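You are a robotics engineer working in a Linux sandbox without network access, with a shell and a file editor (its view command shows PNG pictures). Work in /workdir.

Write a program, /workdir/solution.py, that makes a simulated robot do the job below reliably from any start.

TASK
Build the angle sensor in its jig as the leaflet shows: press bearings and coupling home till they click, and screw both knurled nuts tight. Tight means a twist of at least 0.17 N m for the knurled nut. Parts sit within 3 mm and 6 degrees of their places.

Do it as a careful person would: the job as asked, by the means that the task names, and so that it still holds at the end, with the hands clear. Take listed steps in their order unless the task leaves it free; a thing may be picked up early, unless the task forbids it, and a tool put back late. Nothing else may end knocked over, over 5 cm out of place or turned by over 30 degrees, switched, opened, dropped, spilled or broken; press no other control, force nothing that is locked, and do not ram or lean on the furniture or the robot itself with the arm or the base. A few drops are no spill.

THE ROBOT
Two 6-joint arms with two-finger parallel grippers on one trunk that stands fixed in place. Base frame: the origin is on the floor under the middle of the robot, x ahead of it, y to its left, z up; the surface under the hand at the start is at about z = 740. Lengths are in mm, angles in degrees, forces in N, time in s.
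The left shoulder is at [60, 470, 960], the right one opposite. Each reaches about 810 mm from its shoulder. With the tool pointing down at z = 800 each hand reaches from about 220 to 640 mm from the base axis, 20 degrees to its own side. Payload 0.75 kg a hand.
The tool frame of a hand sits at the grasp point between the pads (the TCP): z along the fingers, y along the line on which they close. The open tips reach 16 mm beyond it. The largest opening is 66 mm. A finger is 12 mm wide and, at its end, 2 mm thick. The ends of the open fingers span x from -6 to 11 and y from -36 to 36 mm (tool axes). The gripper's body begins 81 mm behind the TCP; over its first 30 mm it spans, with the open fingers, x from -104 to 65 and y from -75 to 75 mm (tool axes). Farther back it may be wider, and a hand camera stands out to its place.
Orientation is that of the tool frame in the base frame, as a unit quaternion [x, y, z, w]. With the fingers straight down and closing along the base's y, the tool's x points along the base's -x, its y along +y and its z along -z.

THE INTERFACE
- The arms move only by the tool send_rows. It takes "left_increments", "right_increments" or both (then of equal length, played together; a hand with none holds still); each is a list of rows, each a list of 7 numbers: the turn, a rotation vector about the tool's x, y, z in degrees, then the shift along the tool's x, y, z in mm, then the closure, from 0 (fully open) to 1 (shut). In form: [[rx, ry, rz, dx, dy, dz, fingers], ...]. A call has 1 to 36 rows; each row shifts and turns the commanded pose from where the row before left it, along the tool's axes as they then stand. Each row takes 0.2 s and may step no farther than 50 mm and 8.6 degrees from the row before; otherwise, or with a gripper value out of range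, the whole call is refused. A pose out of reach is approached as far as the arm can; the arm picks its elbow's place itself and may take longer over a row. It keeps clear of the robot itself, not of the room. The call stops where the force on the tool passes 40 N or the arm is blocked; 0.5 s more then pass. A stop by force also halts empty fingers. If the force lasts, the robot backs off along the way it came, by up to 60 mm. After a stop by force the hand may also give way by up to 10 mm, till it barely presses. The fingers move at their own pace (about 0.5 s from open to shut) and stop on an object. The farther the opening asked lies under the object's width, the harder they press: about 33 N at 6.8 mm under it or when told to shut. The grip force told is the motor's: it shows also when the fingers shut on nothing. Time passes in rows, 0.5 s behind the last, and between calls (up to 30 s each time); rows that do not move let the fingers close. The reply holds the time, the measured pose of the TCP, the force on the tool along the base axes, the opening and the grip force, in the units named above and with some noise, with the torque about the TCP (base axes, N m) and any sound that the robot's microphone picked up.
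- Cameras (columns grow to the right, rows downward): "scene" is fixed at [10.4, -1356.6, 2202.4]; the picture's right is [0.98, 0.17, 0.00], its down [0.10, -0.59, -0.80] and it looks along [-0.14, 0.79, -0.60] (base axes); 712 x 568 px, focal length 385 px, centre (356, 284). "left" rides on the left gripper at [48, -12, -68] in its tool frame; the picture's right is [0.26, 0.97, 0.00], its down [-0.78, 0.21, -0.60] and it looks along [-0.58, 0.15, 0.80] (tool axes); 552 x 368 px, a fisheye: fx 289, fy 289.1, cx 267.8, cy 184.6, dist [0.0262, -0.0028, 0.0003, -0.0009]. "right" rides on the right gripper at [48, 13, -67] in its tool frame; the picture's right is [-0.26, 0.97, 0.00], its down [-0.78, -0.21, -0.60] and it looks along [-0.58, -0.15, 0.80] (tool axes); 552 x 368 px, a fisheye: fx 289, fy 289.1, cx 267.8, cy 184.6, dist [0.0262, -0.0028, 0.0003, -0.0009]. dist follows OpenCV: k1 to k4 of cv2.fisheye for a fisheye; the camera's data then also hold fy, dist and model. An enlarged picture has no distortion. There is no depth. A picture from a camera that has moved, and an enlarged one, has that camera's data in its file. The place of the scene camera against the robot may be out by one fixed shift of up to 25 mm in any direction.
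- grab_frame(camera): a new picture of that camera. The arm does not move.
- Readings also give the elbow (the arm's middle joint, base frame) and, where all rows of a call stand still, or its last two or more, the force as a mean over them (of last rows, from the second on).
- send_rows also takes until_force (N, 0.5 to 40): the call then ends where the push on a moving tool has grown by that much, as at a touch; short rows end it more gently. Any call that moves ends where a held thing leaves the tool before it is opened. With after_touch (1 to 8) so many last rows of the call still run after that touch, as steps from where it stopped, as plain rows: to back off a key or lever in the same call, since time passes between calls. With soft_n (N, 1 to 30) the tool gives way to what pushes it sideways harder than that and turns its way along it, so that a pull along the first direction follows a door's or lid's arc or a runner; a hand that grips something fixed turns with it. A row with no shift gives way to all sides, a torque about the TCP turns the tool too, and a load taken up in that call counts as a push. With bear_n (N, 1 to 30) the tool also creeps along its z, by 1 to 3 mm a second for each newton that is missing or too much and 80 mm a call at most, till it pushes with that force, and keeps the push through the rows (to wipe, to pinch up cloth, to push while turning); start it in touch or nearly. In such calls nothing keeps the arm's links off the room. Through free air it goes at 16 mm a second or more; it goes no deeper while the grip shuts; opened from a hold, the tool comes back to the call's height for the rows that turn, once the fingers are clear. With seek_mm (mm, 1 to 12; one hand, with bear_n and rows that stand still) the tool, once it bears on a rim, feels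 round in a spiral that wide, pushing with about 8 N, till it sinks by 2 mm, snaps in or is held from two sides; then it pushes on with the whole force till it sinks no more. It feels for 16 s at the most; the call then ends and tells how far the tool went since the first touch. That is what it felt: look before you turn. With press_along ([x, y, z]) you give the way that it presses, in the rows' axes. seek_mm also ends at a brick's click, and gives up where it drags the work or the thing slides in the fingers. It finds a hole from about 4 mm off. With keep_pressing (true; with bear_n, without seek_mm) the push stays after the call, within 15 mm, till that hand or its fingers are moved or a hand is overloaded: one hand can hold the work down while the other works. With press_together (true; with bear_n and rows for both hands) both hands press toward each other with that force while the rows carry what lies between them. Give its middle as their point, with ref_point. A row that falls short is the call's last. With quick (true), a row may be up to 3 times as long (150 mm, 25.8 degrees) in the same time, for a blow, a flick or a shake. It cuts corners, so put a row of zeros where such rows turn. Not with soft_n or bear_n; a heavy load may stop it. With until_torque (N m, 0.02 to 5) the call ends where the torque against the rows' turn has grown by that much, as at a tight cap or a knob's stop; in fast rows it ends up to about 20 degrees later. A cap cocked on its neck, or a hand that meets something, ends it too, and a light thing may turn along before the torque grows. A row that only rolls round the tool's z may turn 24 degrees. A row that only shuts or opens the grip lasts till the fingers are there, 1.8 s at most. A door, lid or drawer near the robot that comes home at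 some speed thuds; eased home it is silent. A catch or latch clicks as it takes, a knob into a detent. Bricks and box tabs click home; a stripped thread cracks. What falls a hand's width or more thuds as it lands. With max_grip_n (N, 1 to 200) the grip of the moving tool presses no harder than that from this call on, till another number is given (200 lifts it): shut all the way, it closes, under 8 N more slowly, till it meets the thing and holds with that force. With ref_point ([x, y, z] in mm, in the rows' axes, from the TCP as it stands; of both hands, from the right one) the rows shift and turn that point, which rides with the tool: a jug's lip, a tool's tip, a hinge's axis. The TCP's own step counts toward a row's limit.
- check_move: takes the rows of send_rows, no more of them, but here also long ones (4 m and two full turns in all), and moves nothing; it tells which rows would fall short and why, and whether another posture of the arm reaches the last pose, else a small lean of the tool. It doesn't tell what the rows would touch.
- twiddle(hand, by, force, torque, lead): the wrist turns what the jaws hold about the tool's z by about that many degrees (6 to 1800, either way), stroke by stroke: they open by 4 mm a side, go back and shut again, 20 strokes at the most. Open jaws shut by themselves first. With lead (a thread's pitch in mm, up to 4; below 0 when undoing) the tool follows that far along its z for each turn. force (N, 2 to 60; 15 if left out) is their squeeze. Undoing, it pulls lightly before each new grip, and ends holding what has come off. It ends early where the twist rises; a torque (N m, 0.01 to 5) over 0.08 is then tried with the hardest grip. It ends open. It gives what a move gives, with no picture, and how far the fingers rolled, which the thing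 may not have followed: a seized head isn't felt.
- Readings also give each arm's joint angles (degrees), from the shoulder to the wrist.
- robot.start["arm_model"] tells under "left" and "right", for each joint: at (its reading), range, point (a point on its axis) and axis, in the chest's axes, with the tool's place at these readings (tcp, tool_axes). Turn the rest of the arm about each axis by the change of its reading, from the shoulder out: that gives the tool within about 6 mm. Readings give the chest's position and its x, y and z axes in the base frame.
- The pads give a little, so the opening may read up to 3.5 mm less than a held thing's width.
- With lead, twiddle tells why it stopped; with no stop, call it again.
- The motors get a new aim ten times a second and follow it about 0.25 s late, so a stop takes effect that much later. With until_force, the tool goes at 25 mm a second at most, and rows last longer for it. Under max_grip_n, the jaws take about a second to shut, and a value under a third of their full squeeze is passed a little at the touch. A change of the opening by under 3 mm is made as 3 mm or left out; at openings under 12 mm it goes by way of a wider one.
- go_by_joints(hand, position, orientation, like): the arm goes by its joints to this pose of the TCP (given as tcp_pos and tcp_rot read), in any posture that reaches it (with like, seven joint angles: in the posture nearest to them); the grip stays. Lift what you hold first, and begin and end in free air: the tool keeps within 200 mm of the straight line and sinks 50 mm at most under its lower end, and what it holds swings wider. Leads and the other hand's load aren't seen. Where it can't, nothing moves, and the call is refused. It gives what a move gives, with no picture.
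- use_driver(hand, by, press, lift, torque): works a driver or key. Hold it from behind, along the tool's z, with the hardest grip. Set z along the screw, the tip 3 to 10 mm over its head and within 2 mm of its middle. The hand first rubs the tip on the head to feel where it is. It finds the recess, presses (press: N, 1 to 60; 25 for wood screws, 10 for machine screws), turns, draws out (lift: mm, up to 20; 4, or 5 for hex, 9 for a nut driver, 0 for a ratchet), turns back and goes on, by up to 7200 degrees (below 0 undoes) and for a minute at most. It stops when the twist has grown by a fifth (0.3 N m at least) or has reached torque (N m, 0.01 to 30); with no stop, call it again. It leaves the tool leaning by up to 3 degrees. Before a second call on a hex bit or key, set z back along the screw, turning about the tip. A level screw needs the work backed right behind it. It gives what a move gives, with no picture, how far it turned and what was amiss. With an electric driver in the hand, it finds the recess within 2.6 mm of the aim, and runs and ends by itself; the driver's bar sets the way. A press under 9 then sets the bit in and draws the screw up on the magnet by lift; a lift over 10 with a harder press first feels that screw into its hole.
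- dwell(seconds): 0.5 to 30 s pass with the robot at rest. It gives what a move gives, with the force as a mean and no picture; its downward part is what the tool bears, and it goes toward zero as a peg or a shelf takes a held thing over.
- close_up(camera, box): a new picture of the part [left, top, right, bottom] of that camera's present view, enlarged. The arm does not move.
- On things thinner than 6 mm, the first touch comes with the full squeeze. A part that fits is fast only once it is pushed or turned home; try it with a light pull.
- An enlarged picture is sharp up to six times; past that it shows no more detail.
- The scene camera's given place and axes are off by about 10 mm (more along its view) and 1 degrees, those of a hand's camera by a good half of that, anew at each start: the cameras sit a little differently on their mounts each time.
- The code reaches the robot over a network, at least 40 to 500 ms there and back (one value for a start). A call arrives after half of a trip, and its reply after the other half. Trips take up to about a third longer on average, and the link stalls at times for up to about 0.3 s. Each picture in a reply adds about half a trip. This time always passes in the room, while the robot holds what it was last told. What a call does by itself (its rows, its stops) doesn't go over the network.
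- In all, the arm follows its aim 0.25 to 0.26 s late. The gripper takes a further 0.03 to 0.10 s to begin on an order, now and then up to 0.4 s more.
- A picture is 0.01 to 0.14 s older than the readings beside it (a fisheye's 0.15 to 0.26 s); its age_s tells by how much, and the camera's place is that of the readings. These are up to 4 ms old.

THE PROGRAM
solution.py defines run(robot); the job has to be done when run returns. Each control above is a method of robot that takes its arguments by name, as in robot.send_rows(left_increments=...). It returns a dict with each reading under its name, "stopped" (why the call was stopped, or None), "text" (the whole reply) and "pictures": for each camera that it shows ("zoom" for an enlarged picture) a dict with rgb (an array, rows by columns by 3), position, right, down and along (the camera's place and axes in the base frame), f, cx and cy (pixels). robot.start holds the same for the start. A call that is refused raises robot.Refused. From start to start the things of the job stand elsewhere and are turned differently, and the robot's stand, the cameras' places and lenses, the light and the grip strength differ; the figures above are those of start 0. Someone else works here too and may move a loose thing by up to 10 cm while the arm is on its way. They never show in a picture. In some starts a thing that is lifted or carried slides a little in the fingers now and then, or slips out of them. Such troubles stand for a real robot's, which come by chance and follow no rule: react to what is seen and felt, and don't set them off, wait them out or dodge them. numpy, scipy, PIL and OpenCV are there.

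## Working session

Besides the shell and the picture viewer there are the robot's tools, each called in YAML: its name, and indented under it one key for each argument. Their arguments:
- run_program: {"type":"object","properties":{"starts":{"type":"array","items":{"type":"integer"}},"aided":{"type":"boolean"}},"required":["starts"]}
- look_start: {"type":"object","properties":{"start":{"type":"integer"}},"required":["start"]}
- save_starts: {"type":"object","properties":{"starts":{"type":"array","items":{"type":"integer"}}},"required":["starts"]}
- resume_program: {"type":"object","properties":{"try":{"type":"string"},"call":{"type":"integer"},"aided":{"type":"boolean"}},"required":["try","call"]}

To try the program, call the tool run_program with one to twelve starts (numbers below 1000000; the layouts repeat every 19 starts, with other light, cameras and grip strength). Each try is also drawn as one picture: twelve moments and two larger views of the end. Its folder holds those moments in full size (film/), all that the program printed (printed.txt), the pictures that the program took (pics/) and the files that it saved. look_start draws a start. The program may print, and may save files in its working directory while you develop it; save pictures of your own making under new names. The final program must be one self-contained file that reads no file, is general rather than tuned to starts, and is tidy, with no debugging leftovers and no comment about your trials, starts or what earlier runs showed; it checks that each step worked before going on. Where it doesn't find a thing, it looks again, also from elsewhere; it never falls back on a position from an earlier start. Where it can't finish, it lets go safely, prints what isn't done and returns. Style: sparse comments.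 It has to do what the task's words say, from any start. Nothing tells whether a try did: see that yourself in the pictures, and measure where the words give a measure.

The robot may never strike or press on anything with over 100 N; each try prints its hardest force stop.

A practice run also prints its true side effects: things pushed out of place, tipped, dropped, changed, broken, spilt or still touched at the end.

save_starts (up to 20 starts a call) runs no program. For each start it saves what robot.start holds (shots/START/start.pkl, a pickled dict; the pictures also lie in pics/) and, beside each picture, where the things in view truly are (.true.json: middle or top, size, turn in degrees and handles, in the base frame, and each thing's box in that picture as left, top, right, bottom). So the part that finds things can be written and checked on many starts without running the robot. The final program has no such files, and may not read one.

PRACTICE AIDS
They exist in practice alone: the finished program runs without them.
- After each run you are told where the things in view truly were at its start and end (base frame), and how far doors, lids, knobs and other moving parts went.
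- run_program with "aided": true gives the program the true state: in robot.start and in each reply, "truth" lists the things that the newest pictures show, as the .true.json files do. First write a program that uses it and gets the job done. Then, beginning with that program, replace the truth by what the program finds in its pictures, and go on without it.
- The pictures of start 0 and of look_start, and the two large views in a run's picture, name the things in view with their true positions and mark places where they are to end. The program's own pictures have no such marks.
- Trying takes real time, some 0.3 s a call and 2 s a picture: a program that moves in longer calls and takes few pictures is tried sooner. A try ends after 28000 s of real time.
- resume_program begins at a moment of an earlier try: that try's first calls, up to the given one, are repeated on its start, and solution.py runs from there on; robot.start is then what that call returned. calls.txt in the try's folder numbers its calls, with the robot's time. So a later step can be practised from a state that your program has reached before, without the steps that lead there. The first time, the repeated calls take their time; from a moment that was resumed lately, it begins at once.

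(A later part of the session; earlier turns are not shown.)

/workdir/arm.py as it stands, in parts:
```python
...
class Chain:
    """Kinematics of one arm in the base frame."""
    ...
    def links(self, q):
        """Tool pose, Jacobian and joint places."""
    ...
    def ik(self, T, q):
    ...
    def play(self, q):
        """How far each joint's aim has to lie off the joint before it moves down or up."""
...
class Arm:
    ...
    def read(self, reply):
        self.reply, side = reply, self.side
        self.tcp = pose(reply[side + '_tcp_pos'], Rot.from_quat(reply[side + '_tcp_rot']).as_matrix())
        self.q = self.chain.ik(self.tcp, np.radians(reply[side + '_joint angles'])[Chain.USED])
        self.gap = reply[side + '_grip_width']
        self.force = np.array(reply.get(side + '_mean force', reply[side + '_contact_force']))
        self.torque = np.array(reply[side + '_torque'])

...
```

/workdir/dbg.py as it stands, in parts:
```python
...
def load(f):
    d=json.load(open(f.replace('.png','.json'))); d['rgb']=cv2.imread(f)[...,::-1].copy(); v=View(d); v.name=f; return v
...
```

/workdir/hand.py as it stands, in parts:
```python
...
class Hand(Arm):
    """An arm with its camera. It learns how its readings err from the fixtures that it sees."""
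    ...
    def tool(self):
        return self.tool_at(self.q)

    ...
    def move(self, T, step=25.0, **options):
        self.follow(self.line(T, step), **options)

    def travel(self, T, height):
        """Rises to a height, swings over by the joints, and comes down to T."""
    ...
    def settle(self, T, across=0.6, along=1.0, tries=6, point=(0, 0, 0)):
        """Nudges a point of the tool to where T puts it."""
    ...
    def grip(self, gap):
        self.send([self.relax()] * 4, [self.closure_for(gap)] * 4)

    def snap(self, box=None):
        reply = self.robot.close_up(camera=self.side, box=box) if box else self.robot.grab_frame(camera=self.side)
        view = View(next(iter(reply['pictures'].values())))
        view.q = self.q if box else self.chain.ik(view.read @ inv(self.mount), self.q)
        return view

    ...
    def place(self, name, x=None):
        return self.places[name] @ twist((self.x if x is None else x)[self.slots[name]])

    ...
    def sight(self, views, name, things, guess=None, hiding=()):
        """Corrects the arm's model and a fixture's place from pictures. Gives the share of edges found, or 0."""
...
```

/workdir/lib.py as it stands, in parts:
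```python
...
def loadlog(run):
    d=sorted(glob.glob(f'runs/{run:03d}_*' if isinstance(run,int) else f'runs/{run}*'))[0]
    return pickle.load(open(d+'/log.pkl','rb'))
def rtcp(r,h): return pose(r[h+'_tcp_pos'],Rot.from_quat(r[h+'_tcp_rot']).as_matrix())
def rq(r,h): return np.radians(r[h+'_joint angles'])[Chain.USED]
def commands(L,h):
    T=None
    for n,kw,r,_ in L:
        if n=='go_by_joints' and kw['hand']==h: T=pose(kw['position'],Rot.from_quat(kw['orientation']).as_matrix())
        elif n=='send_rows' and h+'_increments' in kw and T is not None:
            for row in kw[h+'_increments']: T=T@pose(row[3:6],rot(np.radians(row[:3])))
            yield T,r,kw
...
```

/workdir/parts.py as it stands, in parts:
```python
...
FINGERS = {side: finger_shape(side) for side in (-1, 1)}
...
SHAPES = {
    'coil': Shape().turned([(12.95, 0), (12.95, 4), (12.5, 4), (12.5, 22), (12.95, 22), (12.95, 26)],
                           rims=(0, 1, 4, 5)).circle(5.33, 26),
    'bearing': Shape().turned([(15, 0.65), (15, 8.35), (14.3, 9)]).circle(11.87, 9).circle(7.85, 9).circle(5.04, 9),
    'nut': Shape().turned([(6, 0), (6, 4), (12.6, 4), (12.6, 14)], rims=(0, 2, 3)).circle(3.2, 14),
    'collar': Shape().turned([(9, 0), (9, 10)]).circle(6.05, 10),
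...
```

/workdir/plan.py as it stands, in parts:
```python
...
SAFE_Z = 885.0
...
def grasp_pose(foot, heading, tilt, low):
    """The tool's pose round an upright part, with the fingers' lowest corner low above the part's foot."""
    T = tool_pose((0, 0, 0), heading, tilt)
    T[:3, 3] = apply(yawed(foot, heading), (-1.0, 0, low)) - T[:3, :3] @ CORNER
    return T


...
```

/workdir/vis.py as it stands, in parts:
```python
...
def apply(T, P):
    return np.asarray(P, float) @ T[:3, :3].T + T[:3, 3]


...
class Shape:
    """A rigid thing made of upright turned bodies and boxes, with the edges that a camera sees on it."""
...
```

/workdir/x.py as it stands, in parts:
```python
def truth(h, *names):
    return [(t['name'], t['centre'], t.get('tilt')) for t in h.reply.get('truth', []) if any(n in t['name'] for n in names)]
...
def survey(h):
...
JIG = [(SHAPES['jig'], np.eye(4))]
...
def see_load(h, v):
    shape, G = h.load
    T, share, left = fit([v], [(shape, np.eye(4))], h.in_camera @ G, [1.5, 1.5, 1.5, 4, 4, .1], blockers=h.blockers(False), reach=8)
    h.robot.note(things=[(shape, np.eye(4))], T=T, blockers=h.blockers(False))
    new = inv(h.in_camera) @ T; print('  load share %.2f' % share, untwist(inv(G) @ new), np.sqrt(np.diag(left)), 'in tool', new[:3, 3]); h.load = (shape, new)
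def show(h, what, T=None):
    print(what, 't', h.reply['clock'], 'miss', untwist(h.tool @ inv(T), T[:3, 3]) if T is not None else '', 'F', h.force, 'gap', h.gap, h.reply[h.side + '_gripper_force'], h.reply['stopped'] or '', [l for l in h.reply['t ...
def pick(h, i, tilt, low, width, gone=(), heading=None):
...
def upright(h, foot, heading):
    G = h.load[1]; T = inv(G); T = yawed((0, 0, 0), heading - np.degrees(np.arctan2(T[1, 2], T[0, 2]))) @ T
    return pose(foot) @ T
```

```bash
cd /workdir; cat dev.py x.py e7.py mk.sh sh.py lib.py
```

```text
import sys, pickle, time, traceback
np.set_printoptions(precision=2, suppress=True, linewidth=190)
class Logged:
    def __init__(s, robot):
        s.r = robot; s.start = robot.start; s.Refused = robot.Refused; s.log = [('start', {}, s.slim(robot.start), {})]; s.notes = []
    def slim(s, r):
        r = dict(r)
        if 'pictures' in r: r['pictures'] = {k: {a: b for a, b in p.items() if a != 'rgb'} for k, p in r['pictures'].items()}
        return r
    def note(s, things=None, T=None, blockers=(), **kw):
        d = s.log[-1][3]; d.update(kw)
        if things is not None:
            names = {id(v): k for k, v in {**SHAPES, **FINGERS}.items()}
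            d.setdefault('draw', []).append(([(names.get(id(a)), T @ B) for a, B in things], [(names.get(id(a)), B) for a, B in blockers]))
    def __getattr__(s, name):
        f = getattr(s.r, name)
        def call(**kw):
            t = time.time(); r = f(**kw); s.log.append((name, kw, s.slim(r), {'real': time.time() - t})); return r
        return call
def logged(main):
    def run(robot):
        out = sys.stdout; sys.stdout = open('out.txt', 'w', buffering=1); R = Logged(robot); t = time.time()
        try: main(R)
        except BaseException: traceback.print_exc(file=sys.stdout); print('EXC', traceback.format_exc()[-600:], file=out)
        finally:
            pickle.dump(R.log, open('log.pkl', 'wb')); sys.stdout = out; print('calls', len(R.log) - 1, 'real %.0f' % (time.time() - t), 'cpu %.0f' % time.process_time())
    return run
def truth(h, *names):
    return [(t['name'], t['centre'], t.get('tilt')) for t in h.reply.get('truth', []) if any(n in t['name'] for n in names)]
def tray_things(name, gone=()):
    return [(SHAPES[name], np.eye(4))] + [(SHAPES[k], pose(p)) for i, (k, p) in enumerate(TRAYS[name]) if i not in gone]
def survey(h):
    s = h.sign
    h.jump(tool_pose((410, 280 * s, 1020), -10 * s, 0)); h.move(tool_pose((410, 280 * s, 1015), -10 * s, 0)); v = h.snap(); print('mount', h.find_mount(v))
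    print(h.scan(v, h.tray, tray_things(h.tray), (540, 280 * s, TRAY_Z), (170, 130)))
    h.move(tool_pose((430, 110 * s, 950), -44 * s, 15)); v = h.snap()
    print(h.scan(v, 'jig', JIG, (540, 0, PLATE_Z), (60, 60)))
    for p, az, t in (((470, 10, 870), -10, 35), ((520, 70, 870), -80, 35)):
        h.move(tool_pose(np.array(p) * [1, s, 1], az * s, t)); h.sight([h.snap()], 'jig', JIG)
    print(h.x)
JIG = [(SHAPES['jig'], np.eye(4))]
def placed(h, name, things): return [(s, h.place(name) @ B) for s, B in things]
def see_load(h, v):
    shape, G = h.load
    T, share, left = fit([v], [(shape, np.eye(4))], h.in_camera @ G, [1.5, 1.5, 1.5, 4, 4, .1], blockers=h.blockers(False), reach=8)
    h.robot.note(things=[(shape, np.eye(4))], T=T, blockers=h.blockers(False))
    new = inv(h.in_camera) @ T; print('  load share %.2f' % share, untwist(inv(G) @ new), np.sqrt(np.diag(left)), 'in tool', new[:3, 3]); h.load = (shape, new)
def show(h, what, T=None):
    print(what, 't', h.reply['clock'], 'miss', untwist(h.tool @ inv(T), T[:3, 3]) if T is not None else '', 'F', h.force, 'gap', h.gap, h.reply[h.side + '_gripper_force'], h.reply['stopped'] or '', [l for l in h.reply['text'].split('\n') if 'sound' in l or 'hear' in l or 'click' in l])
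def pick(h, i, tilt, low, width, gone=(), heading=None):
    name, at = TRAYS[h.tray][i]; things = tray_things(h.tray, gone); others = tray_things(h.tray, (*gone, i))
    b = best_heading(h, apply(h.place(h.tray), at), tilt, low, width + 14, placed(h, h.tray, others) + placed(h, 'jig', JIG)); print('pick', name, b); heading = b[1] if heading is None else heading
    G = lambda: grasp_pose(apply(h.place(h.tray), at), heading, tilt, low)
    h.closure = h.closure_for(width + 14); h.travel(up(45) @ G(), SAFE_Z); h.sight([h.snap()], h.tray, things)
    h.move(up(12) @ G()); h.sight([h.snap()], h.tray, things); show(h, 'over', up(12) @ G())
    h.move(G()); h.settle(G(), 1, 0.8); show(h, 'down', G())
    h.grip(-9); show(h, 'shut', G()); P = yawed(apply(h.place(h.tray), at), heading); h.load = (SHAPES[name], inv(h.tool) @ P); see_load(h, h.snap())
    h.move(up(20) @ h.tool, 5, learn=0); show(h, 'lifted'); see_load(h, h.snap())
def upright(h, foot, heading):
    G = h.load[1]; T = inv(G); T = yawed((0, 0, 0), heading - np.degrees(np.arctan2(T[1, 2], T[0, 2]))) @ T
    return pose(foot) @ T
@logged
def run(robot):
    h = Hand(robot, 'left', 'coil tray'); survey(h)
    pick(h, 6, 30, 2.5, 30)
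    goal = lambda z: upright(h, apply(h.place('jig'), (0, 0, z)), -30)
    h.travel(goal(45), SAFE_Z); v = h.snap(); see_load(h, v); h.sight([v], 'jig', JIG)
    for z in (20, 8):
        h.move(goal(z)); h.settle(goal(z)); show(h, 'hover', goal(z)); v = h.snap(); see_load(h, v); h.sight([v], 'jig', JIG)
    h.settle(goal(8)); h.snap([170, 30, 370, 230])
    for z in (5, 3, 1, -2, -6):
        h.move(goal(z), learn=0); show(h, 'z%d' % z, goal(0))
    v = h.snap(); see_load(h, v); h.sight([v], 'jig', JIG); h.snap([170, 30, 370, 230])
    h.grip(34); show(h, 'open', goal(0)); h.load = None; h.snap([170, 30, 370, 230])
    h.move(up(20) @ h.tool, 5, learn=0); h.snap([170, 0, 370, 200]); print(h.robot.dwell(seconds=0.5).get('truth'))
cat vis.py parts.py arm.py hand.py plan.py dev.py x.py $1 > solution.py
from lib import *
import sys,os
run=sys.argv[1]; L,V=views(run); a=int(sys.argv[2]); b=int(sys.argv[3]); W=int(sys.argv[4]) if len(sys.argv)>4 else 480
ims=[drawn(v,W/v.w,.8) for v in V if a<=v.i<=b]; print([v.i for v in V]); save(ims,min(len(ims),max(1,1700//W)))
from dbg import *
for f in ('parts.py','arm.py','hand.py'): exec(open(f).read())
def loadlog(run):
    d=sorted(glob.glob(f'runs/{run:03d}_*' if isinstance(run,int) else f'runs/{run}*'))[0]
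    return pickle.load(open(d+'/log.pkl','rb'))
def rtcp(r,h): return pose(r[h+'_tcp_pos'],Rot.from_quat(r[h+'_tcp_rot']).as_matrix())
def rq(r,h): return np.radians(r[h+'_joint angles'])[Chain.USED]
def commands(L,h):
    T=None
    for n,kw,r,_ in L:
        if n=='go_by_joints' and kw['hand']==h: T=pose(kw['position'],Rot.from_quat(kw['orientation']).as_matrix())
        elif n=='send_rows' and h+'_increments' in kw and T is not None:
            for row in kw[h+'_increments']: T=T@pose(row[3:6],rot(np.radians(row[:3])))
            yield T,r,kw
def views(run):
    d=sorted(glob.glob(f'runs/{run:03d}_*' if isinstance(run,int) else f'runs/{run}*'))[0]; L=pickle.load(open(d+'/log.pkl','rb')); out=[]; last=None
    files=sorted((f for f in glob.glob(d+'/pics/*.png') if '/000_' not in f),key=lambda f:int(f.split('/')[-1].split('_')[0]))
    for i,(n,kw,r,c) in enumerate(L):
        if 'left_tcp_pos' in r: last=r
        if n in('grab_frame','close_up'):
            h=kw['camera']; v=load(files[len(out)]); v.i=i; v.hand=h; v.r=last; v.note=c
            if h!='scene': v.gap=last[h+'_grip_width']; v.tcp=rtcp(last,h); v.mount=inv(v.tcp)@v.read
            out.append(v)
    return L,out
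def findmount(v):
    th=fingers(v.gap); T=inv(v.mount)
    sh=lattice(np.arange(-14,14.1,.8),np.arange(-14,14.1,.8),np.arange(-21,22,3))
    R=[fit([v],th,t,[8,8,8,.7,.7,.7],v.mount[:3,3],reach=10,prior=T) for t in search(v,th,T,np.tile(np.eye(3),(len(sh),1,1)),sh,count=150)]
    return max(R,key=lambda r:r[1])
def scan(v,th,C,mid,block,span=(170,130)):
    T=C@pose(mid); g=lattice(np.arange(-span[0],span[0]+1,7),np.arange(-span[1],span[1]+1,7),np.arange(-180,180,5))
    R=Rot.from_euler('z',g[:,2:],degrees=True).as_matrix(); turns=T[:3,:3]@R@T[:3,:3].T
    shifts=apply(T,np.c_[g[:,:2],0*g[:,0]])-turns@T[:3,3]
    c=search(v.halved(),th,T,turns,shifts,keep=8,count=200)
    R=[fit([v],th,t,[10,10,10,3,3,5],np.zeros(3),block,reach=10) for t in c]
    return sorted(R,key=lambda r:-r[1])

def drawn(v,scale=1,gamma=1):
    img=overlay(v,[],scale=scale,gamma=gamma); S={**SHAPES,**FINGERS}
    for (th,bl),c in zip(v.note.get('draw',[])[-3:],((255,0,255),(0,255,255),(255,255,0))):
        img=overlay(v,[(S[a],B) for a,B in th if a in S],[(S[a],B) for a,B in bl if a in S],scale,c,img)
    cv2.putText(img,str(v.i),(4,14),0,.5,(255,255,255)); return img
class Fake:
    def __init__(s,k=0): s.start=pickle.load(open(f'shots/{k}/start.pkl','rb'))
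    def note(s,**k): pass
```

View /workdir/start0/pics/000_scene.png

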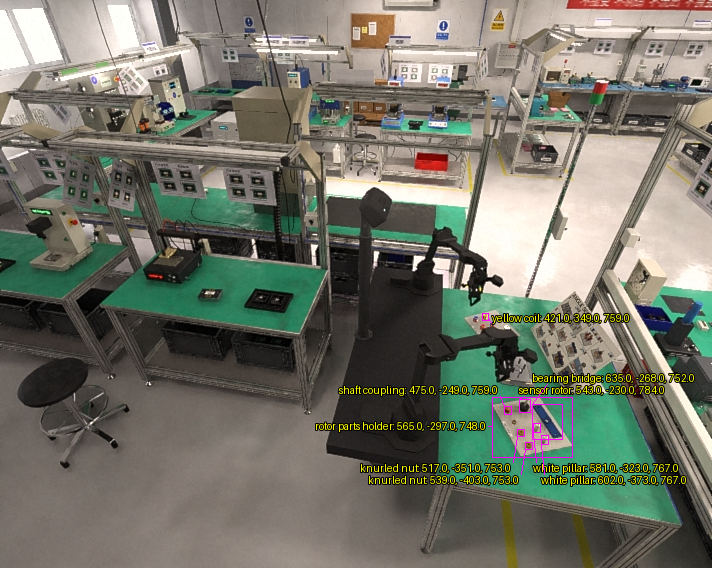

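```bash
cd /workdir; ls pics | head -50; cat runs/017*/out.txt; python sh.py 17 30 50 560; cat dbg.py; python -c "
from lib import *
L=loadlog(17); print(L[-1][2]['text'][:3000]); print(L[-1][2].keys())"
```

```text
a.png
all_left.png
all_right.png
mount 0.7362851444384881
  sight coil tray share 0.76 odd 2.0 [-0.01  0.01  3.35 -2.16 -1.09 -0.02] [0.15 0.13 0.4  0.24 0.21 0.09]
True
  sight jig share 0.61 odd 1.0 [-0.1   0.05  0.51 -0.77  0.05  0.03] [0.3  0.25 0.53 0.22 0.24 0.13]
True
  sight jig share 0.67 odd 1.4 [-0.72 -1.93  0.39 -0.37  0.16 -0.03] [0.17 0.06 0.14 0.09 0.12 0.1 ]
  sight jig share 0.63 odd 1.0 [-0.75 -0.16  0.35  0.02  0.34 -0.14] [0.08 0.19 0.18 0.11 0.11 0.08]
[ 0.02  0.16  0.06 -1.31  1.81 -2.17 -0.32  0.42 -0.01 -0.03  0.03  0.01 -0.01  0.    0.09 -0.05 -0.01  0.01 -9.72 15.76 -1.21  0.01 -0.08 -2.37 -1.35 -0.33 -0.13 -0.14 -0.07 -1.94]
pick bearing (10.4, 20, np.float64(8.634104595382478), np.float64(20.28067346891683))
  sight coil tray share 0.68 odd 1.6 [-0.71  0.29  0.63 -0.13  0.23 -0.13] [0.07 0.12 0.14 0.07 0.09 0.07]
  sight coil tray share 0.69 odd 0.8 [-0.15 -0.15 -0.16 -0.04  0.03  0.01] [0.06 0.1  0.08 0.05 0.07 0.07]
over t 24.2 miss [ 0.79  2.19  0.99  0.12 -0.17  0.35] F [ 1.4 -1.3  1.6] gap 44.0 0.0  []
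down t 26.7 miss [-0.05 -0.42  0.15 -0.19  0.    0.01] F [ 1.4 -2.1  0.1] gap 44.0 0.1  []
shut t 28.1 miss [-0.31 -0.61  0.31 -0.29  0.34  0.13] F [-1.99  2.11  0.28] gap 28.1 33.1  []
  load share 0.72 [-0.38 -0.52  0.18 -0.26  0.06  0.  ] [0.63 0.14 0.34 0.6  0.57 0.1 ] in tool [ 8.72 -0.   18.9 ]
lifted t 30.0 miss  F [ 2.9 -2.7 -3. ] gap 28.1 33.2  []
  load share 0.73 [-0.07 -0.01  0.04 -0.    0.04  0.  ] [0.64 0.14 0.35 0.6  0.54 0.1 ] in tool [ 8.76 -0.01 18.84]
  load share 0.78 [-0.13  0.01  0.02  0.15  0.07  0.  ] [0.6  0.13 0.33 0.57 0.51 0.1 ] in tool [ 8.86  0.   18.76]
  sight jig share 0.68 odd 0.8 [-0.28  0.26 -0.13  0.05  0.14  0.03] [0.08 0.04 0.08 0.06 0.09 0.07]
hover t 37.2 miss [-0.27 -0.08  0.08  0.26  0.02 -0.04] F [-6.   6.8  0.2] gap 28.1 32.4  []
  load share 0.75 [ 0.11  0.   -0.05  0.   -0.09 -0.  ] [0.61 0.14 0.34 0.58 0.52 0.1 ] in tool [ 8.79  0.   18.85]
  sight jig share 0.69 odd 0.4 [ 0.06 -0.12  0.09 -0.   -0.    0.01] [0.06 0.04 0.06 0.05 0.07 0.06]
hover t 45.6 miss [-0.14  0.54 -1.68  0.08  0.02  0.01] F [ 2.5 -1.4 -2.2] gap 28.1 33.4  []
  load share 0.71 [ 0.04  0.04 -0.03  0.12  0.02 -0.  ] [0.64 0.14 0.34 0.6  0.57 0.1 ] in tool [ 8.77  0.04 18.89]
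  sight jig share 0.68 odd 2.4 [0.12 0.23 0.11 0.06 0.01 0.04] [0.06 0.04 0.06 0.04 0.07 0.05]
z5 t 48.2 miss [-0.24  0.25  4.51  0.32  0.15 -0.15] F [-2.6  2.5  1. ] gap 28.1 32.9  []
z3 t 49.4 miss [-0.04 -0.37  3.59  0.18 -0.05 -0.27] F [ 2.  -1.9  2.1] gap 28.1 33.3  []
z1 t 50.5 miss [-0.03 -0.38  2.79  0.12 -0.18 -0.19] F [-0.4  0.5  3.4] gap 28.1 33.0  []
z-2 t 51.7 miss [ 0.27  0.03  2.5   0.07 -0.03  0.16] F [-4.8  4.3  5. ] gap 28.1 32.7  []
z-6 t 52.9 miss [ 0.72 -0.58  1.7  -0.07 -0.49  0.28] F [-10.3  10.2   9.4] gap 28.1 32.7  []
  load share 0.67 [ 0.1  -0.02  0.21 -0.45 -2.07 -0.  ] [0.62 0.14 0.35 0.63 0.6  0.1 ] in tool [ 8.58  0.02 18.76]
  sight jig share 0.63 odd 25.7 [ 0.38 -0.53 -0.31  0.02 -0.01 -0.04] [0.06 0.04 0.06 0.04 0.06 0.05]
open t 54.5 miss [-0.76  0.44  2.29 -1.39 -1.97  0.78] F [-1.97  2.13  0.04] gap 34.0 0.0  []
[{'name': 'red coil', 'centre': [403.0, 236.0, 759.0], 'size': [26.0, 26.0, 26.0], 'yaw': -88.0, 'tilt': 0, 'foot_top_z': [746.0, 772.0]}, {'name': 'yellow coil', 'centre': [463.0, 306.0, 759.0], 'size': [26.0, 26.0, 26.0], 'yaw': -88.0, 'tilt': 0, 'foot_top_z': [746.0, 772.0]}, {'name': 'blue coil', 'centre': [401.0, 304.0, 759.0], 'size': [26.0, 26.0, 26.0], 'yaw': -88.0, 'tilt': 0, 'foot_top_z': [746.0, 772.0]}, {'name': 'red coil', 'centre': [467.0, 170.0, 759.0], 'size': [26.0, 26.0, 26.0], 'yaw': -88.0, 'tilt': 0, 'foot_top_z': [746.0, 772.0]}, {'name': 'yellow coil', 'centre': [405.0, 168.0, 759.0], 'size': [26.0, 26.0, 26.0], 'yaw': -88.0, 'tilt': 0, 'foot_top_z': [746.0, 772.0]}, {'name': 'blue coil', 'centre': [465.0, 238.0, 759.0], 'size': [26.0, 26.0, 26.0], 'yaw': -88.0, 'tilt': 0, 'foot_top_z': [746.0, 772.0]}, {'name': 'sensor rotor', 'centre': [519.0, -235.0, 784.0], 'size': [41.0, 41.0, 70.0], 'yaw': -88.0, 'tilt':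 0, 'foot_top_z': [749.0, 819.0]}, {'name': 'brass collar', 'centre': [451.0, -288.0, 751.0], 'size': [18.0, 18.0, 10.0], 'yaw': -88.0, 'tilt': 0, 'foot_top_z': [746.0, 756.0]}, {'name': 'bearing bridge', 'centre': [591.0, -302.0, 752.0], 'size': [156.0, 40.0, 12.0], 'yaw': -88.0, 'tilt': 0, 'foot_top_z': [746.0, 758.0]}, {'name': 'white pillar', 'centre': [523.0, -335.0, 767.0], 'size': [16.0, 16.0, 42.0], 'yaw': -88.0, 'tilt': 0, 'foot_top_z': [746.0, 788.0]}, {'name': 'white pillar', 'centre': [525.0, -390.0, 767.0], 'size': [16.0, 16.0, 42.0], 'yaw': -88.0, 'tilt': 0, 'foot_top_z': [746.0, 788.0]}, {'name': 'ball bearing', 'centre': [527.0, 280.0, 750.0], 'size': [30.0, 30.0, 9.0], 'yaw': -88.0, 'tilt': 0, 'foot_top_z': [746.0, 755.0]}, {'name': 'knurled nut', 'centre': [453.0, -340.0, 753.0], 'size': [25.0, 25.0, 14.0], 'yaw': -88.0, 'tilt': 0, 'foot_top_z': [746.0, 760.0]}, {'name': 'ball bearing', 'centre': [540.0, 0.0, 766.0], 'size': [30.0, 30.0, 9.0], 'yaw': -136.0, 'tilt': 0, 'foot_top_z': [761.0, 770.0]}, {'name': 'knurled nut', 'centre': [455.0, -396.0, 753.0], 'size': [25.0, 25.0, 14.0], 'yaw': -88.0, 'tilt': 0, 'foot_top_z': [746.0, 760.0]}, {'name': 'shaft coupling', 'centre': [448.0, -230.0, 759.0], 'size': [24.0, 24.0, 26.0], 'yaw': -88.0, 'tilt': 0, 'foot_top_z': [746.0, 772.0]}]
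from vis import *
import json,pickle,glob
np.set_printoptions(precision=2,suppress=True,linewidth=170)
def load(f):
    d=json.load(open(f.replace('.png','.json'))); d['rgb']=cv2.imread(f)[...,::-1].copy(); v=View(d); v.name=f; return v
def overlay(view,things,blockers=(),scale=2,color=(255,0,255),img=None,gamma=1):
    if img is None:
        img=cv2.resize(view.rgb,None,fx=scale,fy=scale,interpolation=cv2.INTER_CUBIC)
        if gamma!=1: img=(255*(img/255.)**gamma).astype(np.uint8)
    if not things: return img
    P,uv,n,w,_=seen_edges(view,things,blockers)
    for p in (uv+.5)*scale-.5: cv2.circle(img,tuple(np.rint(p*16).astype(int)),12,color,-1,cv2.LINE_AA,4)
    return img
def save(ims,cols=2,name='pics/a.png'):
    h=max(i.shape[0] for i in ims);w=max(i.shape[1] for i in ims)
    rows=(len(ims)+cols-1)//cols
    W=np.zeros((h*rows,w*cols,3),np.uint8)
    for k,i in enumerate(ims): W[k//cols*h:k//cols*h+i.shape[0],k%cols*w:k%cols*w+i.shape[1]]=i
    cv2.imwrite(name,W[...,::-1])
def calib(make,p0,groups,Ts,blockers=None,spans=(6,4,3,3),centre=np.zeros(3),sp=None,posesp=None,per=None,T00=None):
    """make(p)->things; groups: list of lists of views; Ts: pose of things in camera frame"""
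    keys=list(p0); p=np.array([p0[k] for k in keys],float); n=len(p); m=len(groups); Ts=list(Ts); pin=p.copy(); T0=list(Ts)
    mk=lambda p:make(dict(zip(keys,p)))
    if T00 is not None: T0=T00
    for span in spans:
        th0=mk(p); ths0=[mk(p+.001*e) for e in np.eye(n)]; rows=[]
        for gi,(g,T) in enumerate(zip(groups,Ts)):
            def pts(th): return np.concatenate([apply(T@B,s.edges(inv(T@B)[:3,3])[0]) for s,B in th])
            for v in g:
                th=per(th0,v) if per else th0; ths=[per(t,v) for t in ths0] if per else ths0
                PP=[pts(t) for t in ths]; N=len(pts(th))
                P,uv,nm,w,idx=seen_edges(v,[(s,T@B) for s,B in th],getattr(v,'block',()))
                if not len(P): continue
                J=np.zeros((len(P),n+6*m)); loc=apply(inv(T),P)
                for k in range(n):
                    if len(PP[k])==N: J[:,k]=((v.project(PP[k][idx])-uv)*nm).sum(1)*1000
                for k,x in enumerate(np.eye(6)/100): J[:,n+6*gi+k]=((v.project(apply(T@twist(x,centre),loc))-uv)*nm).sum(1)*100
                rows.append((J,w,*edge_peaks(v,uv,nm,span)))
        J,wt,off,st=map(np.concatenate,zip(*rows)); x=np.zeros(n+6*m)
        W=np.diag(np.r_[[1/(sp or {}).get(k,3)**2 for k in keys],np.tile(1/np.array(posesp if posesp is not None else [30.]*6)**2,m)])
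        x0=np.r_[pin-p,np.concatenate([untwist(inv(T)@t0,centre) for T,t0 in zip(Ts,T0)])]
        for sg in np.geomspace(span/2,max(.7,span/5),10):
            r,w=soft_match(J@x,off,st,sg); gain=w*wt/(6*sg**2)
            H=J.T@(J*gain[:,None])+W; x+=np.linalg.solve(H,J.T@(gain*r)+W@(x0-x))
        p=p+x[:n]; Ts=[T@twist(x[n+6*i:n+6*i+6],centre) for i,T in enumerate(Ts)]
    sd=np.sqrt(np.diag(np.linalg.inv(H)))
    print(' '.join(f'{k}={v:.2f}({s:.2f})' for k,v,s in zip(keys,p,sd)),'share %.2f rms %.2f'%((w*wt).sum()/wt.sum(),np.sqrt((w*wt*r*r).sum()/(w*wt).sum())))
    return dict(zip(keys,p)),Ts
clock: 57.6
left_tcp_pos: [536.9, -6.0, 813.3]
left_tcp_rot: [0.222, 0.935, -0.091, 0.26]
left_contact_force: [4.6, -4.5, -2.2]
left_mean force: [3.98, -4.47, -2.05]
left_torque: [-0.07, -0.05, -0.01]
left_grip_width: 34.0
left_gripper_force: 0.0
left_joint angles: [47.2, 57.3, 0.0, 50.0, -11.4, 42.1, 26.8]
left_elbow: [253.1, 260.8, 1072.0]
right_tcp_pos: [359.5, -214.7, 1064.8]
right_tcp_rot: [-0.002, 1.0, -0.004, -0.003]
right_contact_force: [-1.1, 0.1, -0.3]
right_mean force: [0.02, 0.24, 0.03]
right_torque: [0.0, -0.06, -0.03]
right_grip_width: 65.9
right_gripper_force: 0.1
right_joint angles: [40.5, 7.1, 0.0, 80.2, -0.2, 93.3, 40.3]
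right_elbow: [133.1, -407.1, 1250.0]
chest position: [-0.1, 0.0, 959.9]
chest axes: [[1.0, 0.0, 0.0], [0.0, 1.0, 0.0], [0.0, 0.0, 1.0]]
dict_keys(['stopped', 'text', 'clock', 'left_tcp_pos', 'left_tcp_rot', 'left_contact_force', 'left_mean force', 'left_torque', 'left_grip_width', 'left_gripper_force', 'left_joint angles', 'left_elbow', 'right_tcp_pos', 'right_tcp_rot', 'right_contact_force', 'right_mean force', 'right_torque', 'right_grip_width', 'right_gripper_force', 'right_joint angles', 'right_elbow', 'chest position', 'chest axes', 'truth', 'pictures'])Traceback (most recent call last):
  File "/workdir/sh.py", line 3, in <module>
    run=sys.argv[1]; L,V=views(run); a=int(sys.argv[2]); b=int(sys.argv[3]); W=int(sys.argv[4]) if len(sys.argv)>4 else 480
                         ~~~~~^^^^^
  File "/workdir/lib.py", line 16, in views
    d=sorted(glob.glob(f'runs/{run:03d}_*' if isinstance(run,int) else f'runs/{run}*'))[0]; L=pickle.load(open(d+'/log.pkl','rb')); out=[]; last=None
      ~~~~~~~~~~~~~~~~~~~~~~~~~~~~~~~~~~~~~~~~~~~~~~~~~~~~~~~~~~~~~~~~~~~~~~~~~~~~~~~~~^^^
IndexError: list index out of range
```

```bash
cd /workdir; python sh.py 017 25 50 560; cat runs/017*/calls.txt | cut -c1-150 | tail -22
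```

```text
[3, 5, 7, 9, 11, 13, 17, 19, 21, 24, 32, 34, 40, 41, 43, 45]
25 38.5 s send_rows
26 39.7 s send_rows
27 40.9 s send_rows
28 42.1 s send_rows
29 43.2 s send_rows
30 44.4 s send_rows
31 45.6 s send_rows
32 45.7 s grab_frame
33 46.9 s send_rows
34 47.0 s close_up
35 48.2 s send_rows
36 49.4 s send_rows
37 50.5 s send_rows
38 51.7 s send_rows
39 52.9 s send_rows
40 53.0 s grab_frame
41 53.1 s close_up
42 54.5 s send_rows
43 54.6 s close_up
44 56.4 s send_rows
45 56.5 s close_up
46 57.6 s dwell
```

View /workdir/pics/a.png

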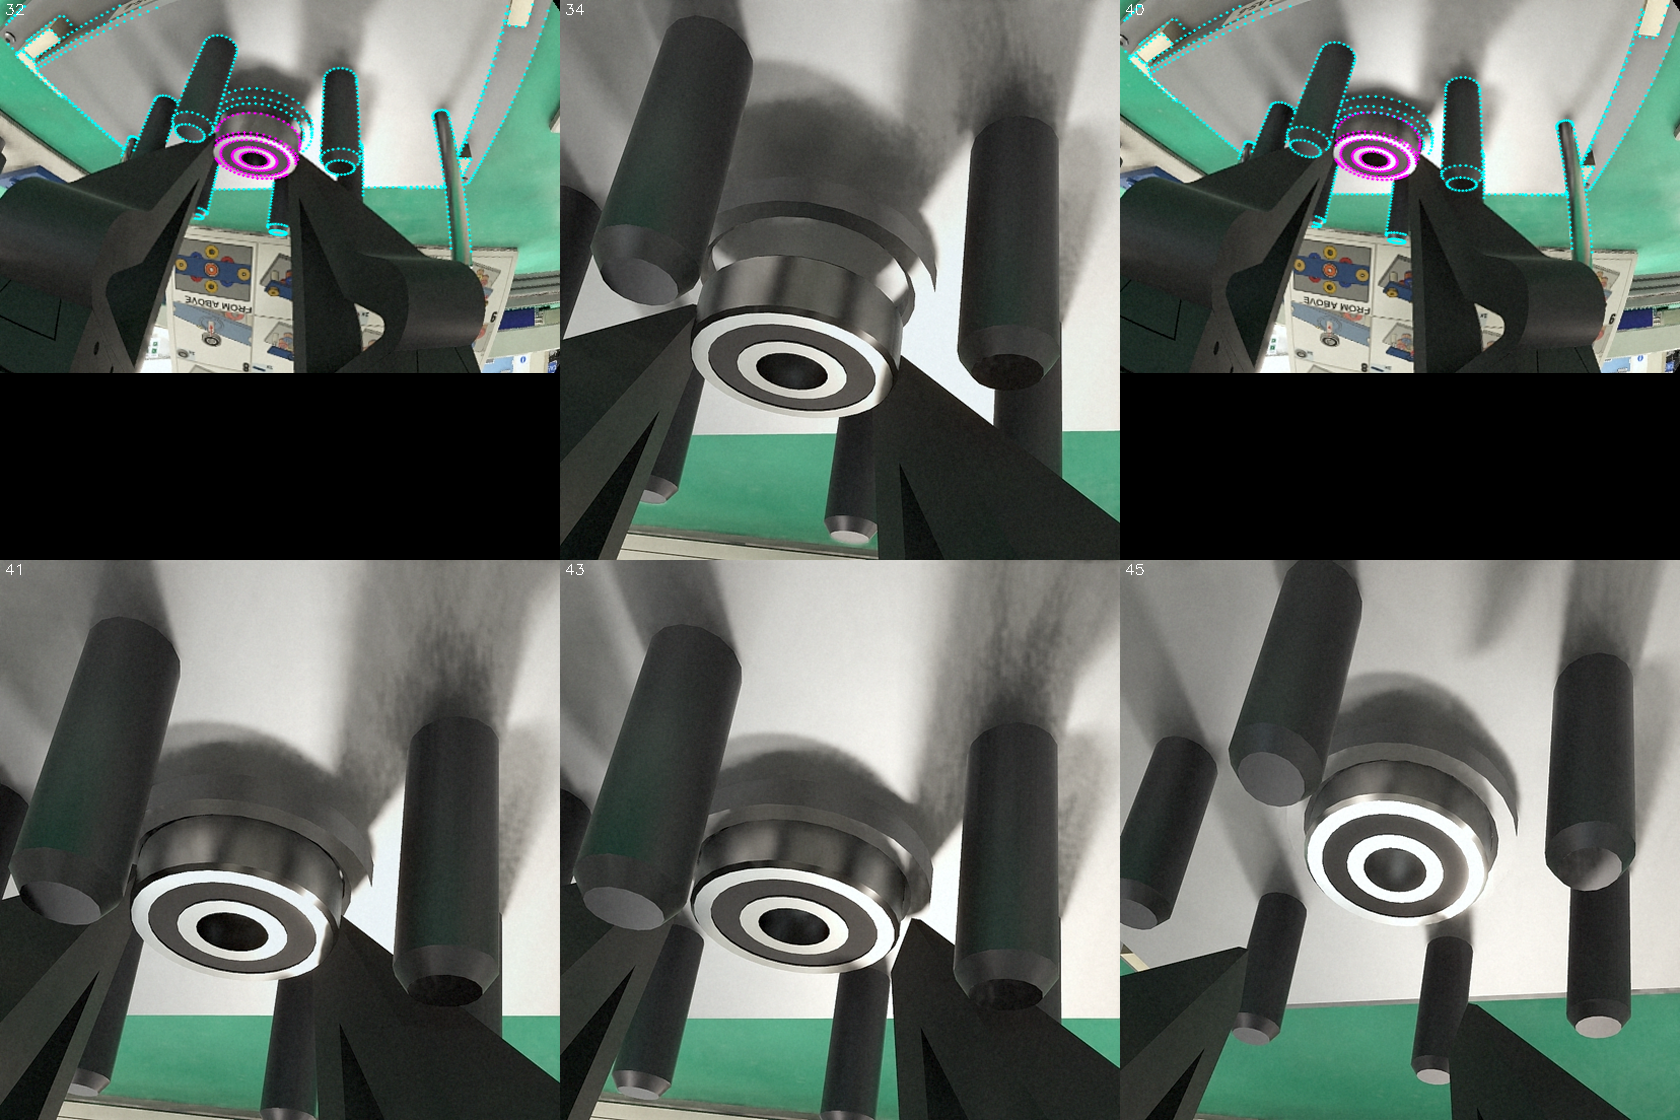

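```bash
cd /workdir; ls runs; cat > k1.py <<'E'
from lib import *
import os
D={'left':[],'right':[]}
for run in range(5,18):
    try: L=loadlog(run)
    except Exception as e: continue
    for h in D:
        try: c=Chain(L[0][2],h)
        except Exception as e: print(run,e); continue
        for T,r,kw in commands(L,h):
            if r['stopped']: break
            q=c.ik(rtcp(r,h),rq(r,h)); aim=c.ik(T,q); F,J,P=c.links(q)
            f=np.array(r.get(h+'_mean force',r[h+'_contact_force'])); t=np.array(r[h+'_torque'])
            tau=J.T@np.r_[f/1000,t]; lo,hi=c.play(q)
            D[h].append((run,np.degrees(aim-q),np.degrees(aim-q-(lo+hi)/2),tau,np.degrees(hi-lo)/2))
for h,d in D.items():
    if not d: continue
    print(h,len(d),sorted(set(x[0] for x in d)))
    a=np.array([x[2] for x in d]); t=np.array([x[3] for x in d]); w=np.array([x[4] for x in d])
    for j in range(6):
        k,b=np.polyfit(a[:,j],t[:,j],1); k2,b2=np.polyfit(t[:,j],a[:,j],1)
        print(j,'Nm/deg %.3f (inv %.3f) off %.3f corr %.2f rms %.3f sd tau %.2f play %.3f'%(k,1/k2,b,np.corrcoef(a[:,j],t[:,j])[0,1],np.std(t[:,j]-k*a[:,j]-b),t[:,j].std(),w[:,j].mean()))
for x in D['left'][-9:]: print(x[2],x[3])
E
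python k1.py
```

```text
002_start0
003_start0
004_start0
005_start0
006_start0
007_start0
008_start0
008_start1
008_start2
009_start0
009_start1
009_start2
009_start3
009_start4
009_start5
009_start6
009_start7
009_start8
009_start9
010_start10
010_start11
010_start12
010_start13
010_start14
010_start15
010_start16
010_start17
010_start18
011_start0
012_start16
013_start5
014_start16
015_start1
016_start2
016_start3
016_start4
017_start1
left 1117 [8, 11, 12, 13, 14, 15, 16, 17]
0 Nm/deg -0.626 (inv -6.502) off -0.001 corr -0.31 rms 0.240 sd tau 0.25 play 0.159
1 Nm/deg -0.117 (inv -7.093) off 0.097 corr -0.13 rms 0.563 sd tau 0.57 play 1.139
2 Nm/deg -1.751 (inv -3.669) off 0.023 corr -0.69 rms 0.720 sd tau 1.00 play 0.387
3 Nm/deg 0.014 (inv 9.610) off -0.001 corr 0.04 rms 0.068 sd tau 0.07 play 0.129
4 Nm/deg 0.531 (inv 7.756) off 0.011 corr 0.26 rms 0.568 sd tau 0.59 play 0.177
5 Nm/deg -0.016 (inv -0.543) off -0.001 corr -0.17 rms 0.023 sd tau 0.02 play 0.122
right 208 [8, 14, 16]
0 Nm/deg -0.342 (inv -13.104) off -0.017 corr -0.16 rms 0.344 sd tau 0.35 play 0.159
1 Nm/deg -0.254 (inv -2.083) off 0.032 corr -0.35 rms 0.669 sd tau 0.71 play 1.251
2 Nm/deg -0.921 (inv -2.930) off 0.340 corr -0.56 rms 0.889 sd tau 1.07 play 0.381
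3 Nm/deg -0.001 (inv -79.113) off -0.003 corr -0.00 rms 0.076 sd tau 0.08 play 0.129
4 Nm/deg 0.418 (inv 7.423) off 0.039 corr 0.24 rms 0.671 sd tau 0.69 play 0.177
5 Nm/deg 0.011 (inv 0.618) off 0.002 corr 0.13 rms 0.025 sd tau 0.03 play 0.121
[ 0.1  -0.54 -0.31 -0.01  0.53 -0.06] [-0.53  0.95  0.03 -0.06 -0.3   0.03]
[ 0.06 -1.3  -0.7   0.12  0.46 -0.19] [-0.1   1.26  0.49  0.   -0.   -0.  ]
[ 0.15  1.22  0.25 -0.16 -0.19 -0.06] [-0.    0.04  0.7   0.05  0.63  0.02]
[-0.03  1.29  0.15 -0.11  0.04  0.23] [-0.06 -1.75 -1.43 -0.08 -0.54  0.  ]
[-0.15  1.54 -0.06  0.07  0.16 -0.01] [-0.08 -2.06 -1.01 -0.03 -0.11  0.03]
[-0.14  1.76 -0.27  0.24 -0.32 -0.21] [ 0.21 -2.11 -0.01  0.04  0.74  0.01]
[-0.19  2.14 -0.21  0.61 -0.07 -0.8 ] [ 0.07 -3.84  0.33  0.04  1.5   0.01]
[-0.    0.06 -0.39  0.01  0.18 -0.14] [-0.09  0.41  0.72  0.03  0.43  0.02]
[-0.04 -1.08 -0.25  0.13  0.46 -0.32] [-0.14  0.53 -0.87 -0.04 -0.99  0.02]
```

```bash
cd /workdir; cat >> dev.py <<'E'
def _named(robot):
    d = {'robot': robot, **{'s:' + k: v for k, v in SHAPES.items()}, **{'f:%d' % k: v for k, v in FINGERS.items()}}
    d.update({'c:' + k: v for k, v in globals().items() if isinstance(v, type) and getattr(v, '__module__', None) == Shape.__module__})
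    return d
def keep(robot, obj, name):
    ids = {id(v): k for k, v in _named(robot).items()}
    class P(pickle.Pickler):
        def persistent_id(s, o): return ids.get(id(o))
    n = getattr(robot, 'base', 0) + len(robot.log) - 1
    with open('ck_%s.pkl' % name, 'wb') as f: P(f).dump((n, obj))
    print('CHECKPOINT', name, 'call', n)
def restore(robot, run, name):
    d = _named(robot)
    class U(pickle.Unpickler):
        def persistent_load(s, k): return d[k]
    robot.base, obj = U(open('/workdir/runs/%s/ck_%s.pkl' % (run, name), 'rb')).load()
    return obj
E
cat > e8.py <<'E'
@logged
def run(robot):
    h = Hand(robot, 'left', 'coil tray'); survey(h)
    pick(h, 6, 30, 2.5, 30)
    goal = lambda z: upright(h, apply(h.place('jig'), (0, 0, z)), -30)
    h.travel(goal(45), SAFE_Z); v = h.snap(); see_load(h, v); h.sight([v], 'jig', JIG)
    for z in (20, 8):
        h.move(goal(z)); h.settle(goal(z)); show(h, 'hover', goal(z)); v = h.snap(); see_load(h, v); h.sight([v], 'jig', JIG)
    for z in (5, 3, 1, 0):
        h.move(goal(z), learn=0); show(h, 'z%d' % z, goal(0))
    h.grip(34); show(h, 'open', goal(0)); h.load = None
    G = lambda z: grasp_pose(apply(h.place('jig'), (0, 0, z)), -30, 30, 0)
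    h.move(G(16), 5); h.grip(21); h.settle(G(14)); h.sight([h.snap()], 'jig', JIG); h.settle(G(12))
    keep(robot, h, 'over')
    h.move(G(9), learn=0); show(h, 'touch', G(9))
    down = (h.tool[:3, :3].T @ [0, 0, -1]).tolist()
    for n in (10, 20, 28):
        h.read(robot.send_rows(left_increments=[[0] * 6 + [h.closure]] * 6, bear_n=n, press_along=down)); show(h, 'bear %d' % n, G(9)); print(h.reply['text'][:900]); print(truth(h, 'ball'))
        h.snap([170, 30, 370, 230])
    print([(t['centre'], t['foot_top_z']) for t in h.robot.dwell(seconds=0.5).get('truth') if 'ball' in t['name']])
E
sh mk.sh e8.py
```

```text
(no output)
```

run_program:
  starts: [1]
  aided: true

```text
start 1: the program ran to its end; ended at 58 s after 43 calls; force stops 0; side effects: none; picture: runs/018_start1/film.png
truly, at the start (base frame, mm): red coil middle [403.0, 236.0, 759.0], turned -88.0 degrees; yellow coil middle [463.0, 306.0, 759.0], turned -88.0 degrees; blue coil middle [401.0, 304.0, 759.0], turned -88.0 degrees; red coil middle [467.0, 170.0, 759.0], turned -88.0 degrees; yellow coil middle [405.0, 168.0, 759.0], turned -88.0 degrees; blue coil middle [465.0, 238.0, 759.0], turned -88.0 degrees; sensor rotor middle [519.0, -235.0, 784.0], turned -88.0 degrees; brass collar middle [451.0, -288.0, 751.0], turned -88.0 degrees; bearing bridge middle [591.0, -302.0, 752.0], turned -88.0 degrees; white pillar middle [523.0, -335.0, 767.0], turned -88.0 degrees; white pillar middle [525.0, -390.0, 767.0], turned -88.0 degrees; ball bearing middle [527.0, 280.0, 750.0], turned -88.0 degrees; knurled nut middle [453.0, -340.0, 753.0], turned -88.0 degrees; ball bearing middle [530.0, 200.0, 750.0], turned -88.0 degrees; knurled nut middle [455.0, -396.0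, 753.0], turned -88.0 degrees; shaft coupling middle [448.0, -230.0, 759.0], turned -88.0 degrees
truly, at the end (base frame, mm): red coil middle [403.0, 236.0, 759.0], turned -88.0 degrees; yellow coil middle [463.0, 306.0, 759.0], turned -88.0 degrees; blue coil middle [401.0, 304.0, 759.0], turned -88.0 degrees; red coil middle [467.0, 170.0, 759.0], turned -88.0 degrees; yellow coil middle [405.0, 168.0, 759.0], turned -88.0 degrees; blue coil middle [465.0, 238.0, 759.0], turned -88.0 degrees; sensor rotor middle [519.0, -235.0, 784.0], turned -88.0 degrees; brass collar middle [451.0, -288.0, 751.0], turned -88.0 degrees; bearing bridge middle [591.0, -302.0, 752.0], turned -88.0 degrees; white pillar middle [523.0, -335.0, 767.0], turned -88.0 degrees; white pillar middle [525.0, -390.0, 767.0], turned -88.0 degrees; ball bearing middle [527.0, 280.0, 750.0], turned -88.0 degrees; knurled nut middle [453.0, -340.0, 753.0], turned -88.0 degrees; ball bearing middle [541.0, 0.0, 766.0], turned -139.0 degrees; knurled nut middle [455.0, -396.0, 753.0], turned -88.0 degrees; shaft coupling middle [448.0, -230.0, 759.0], turned -88.0 degrees
EXC Traceback (most recent call last):
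  File "solution.py", line 753, in run
    try: main(R)
         ~~~~^^^
  File "solution.py", line 822, in run
    keep(robot, h, 'over')
    ~~~~^^^^^^^^^^^^^^^^^^
  File "solution.py", line 766, in keep
    n = getattr(robot, 'base', 0) + len(robot.log) - 1
        ~~~~~~~~~~~~~~~~~~~~~~~~~~^~~~~~~~~~~~~~~~
TypeError: unsupported operand type(s) for +: 'function' and 'int'

calls 43 real 66 cpu 5
```

```bash
cd /workdir; sed -i "s/getattr(robot, 'base', 0) + len/robot.base + len/; s/s.notes = \[\]/s.base = 0/" dev.py; sh mk.sh e8.py; tail -12 runs/018*/out.txt | head -4 | cut -c1-200
```

```text
  sight jig share 0.63 odd 43.4 [ 0.43 -0.52  0.47  0.05  0.02 -0.02] [0.06 0.04 0.06 0.04 0.06 0.05]
Traceback (most recent call last):
  File "solution.py", line 753, in run
    try: main(R)
```

run_program:
  starts: [1]
  aided: true

```text
start 1: the program ran to its end; ended at 80 s after 62 calls; force stops 0; side effects: rs bearing1 is still touched; picture: runs/019_start1/film.png
truly, at the start (base frame, mm): red coil middle [403.0, 236.0, 759.0], turned -88.0 degrees; yellow coil middle [463.0, 306.0, 759.0], turned -88.0 degrees; blue coil middle [401.0, 304.0, 759.0], turned -88.0 degrees; red coil middle [467.0, 170.0, 759.0], turned -88.0 degrees; yellow coil middle [405.0, 168.0, 759.0], turned -88.0 degrees; blue coil middle [465.0, 238.0, 759.0], turned -88.0 degrees; sensor rotor middle [519.0, -235.0, 784.0], turned -88.0 degrees; brass collar middle [451.0, -288.0, 751.0], turned -88.0 degrees; bearing bridge middle [591.0, -302.0, 752.0], turned -88.0 degrees; white pillar middle [523.0, -335.0, 767.0], turned -88.0 degrees; white pillar middle [525.0, -390.0, 767.0], turned -88.0 degrees; ball bearing middle [527.0, 280.0, 750.0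], turned -88.0 degrees; knurled nut middle [453.0, -340.0, 753.0], turned -88.0 degrees; ball bearing middle [530.0, 200.0, 750.0], turned -88.0 degrees; knurled nut middle [455.0, -396.0, 753.0], turned -88.0 degrees; shaft coupling middle [448.0, -230.0, 759.0], turned -88.0 degrees
truly, at the end (base frame, mm): red coil middle [403.0, 236.0, 759.0], turned -88.0 degrees; yellow coil middle [463.0, 306.0, 759.0], turned -88.0 degrees; blue coil middle [401.0, 304.0, 759.0], turned -88.0 degrees; red coil middle [467.0, 170.0, 759.0], turned -88.0 degrees; yellow coil middle [405.0, 168.0, 759.0], turned -88.0 degrees; blue coil middle [465.0, 238.0, 759.0], turned -88.0 degrees; sensor rotor middle [519.0, -235.0, 784.0], turned -88.0 degrees; brass collar middle [451.0, -288.0, 751.0], turned -88.0 degrees; bearing bridge middle [591.0, -302.0, 752.0], turned -88.0 degrees; white pillar middle [523.0, -335.0, 767.0], turned -88.0 degrees; white pillar middle [525.0, -390.0, 767.0], turned -88.0 degrees; ball bearing middle [527.0, 280.0, 750.0], turned -88.0 degrees; knurled nut middle [453.0, -340.0, 753.0], turned -88.0 degrees; ball bearing middle [540.0, -1.0, 765.0], turned -140.0 degrees; knurled nut middle [455.0, -396.0, 753.0], turned -88.0 degrees; shaft coupling middle [448.0, -230.0, 759.0], turned -88.0 degrees
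calls 62 real 92 cpu 5
```

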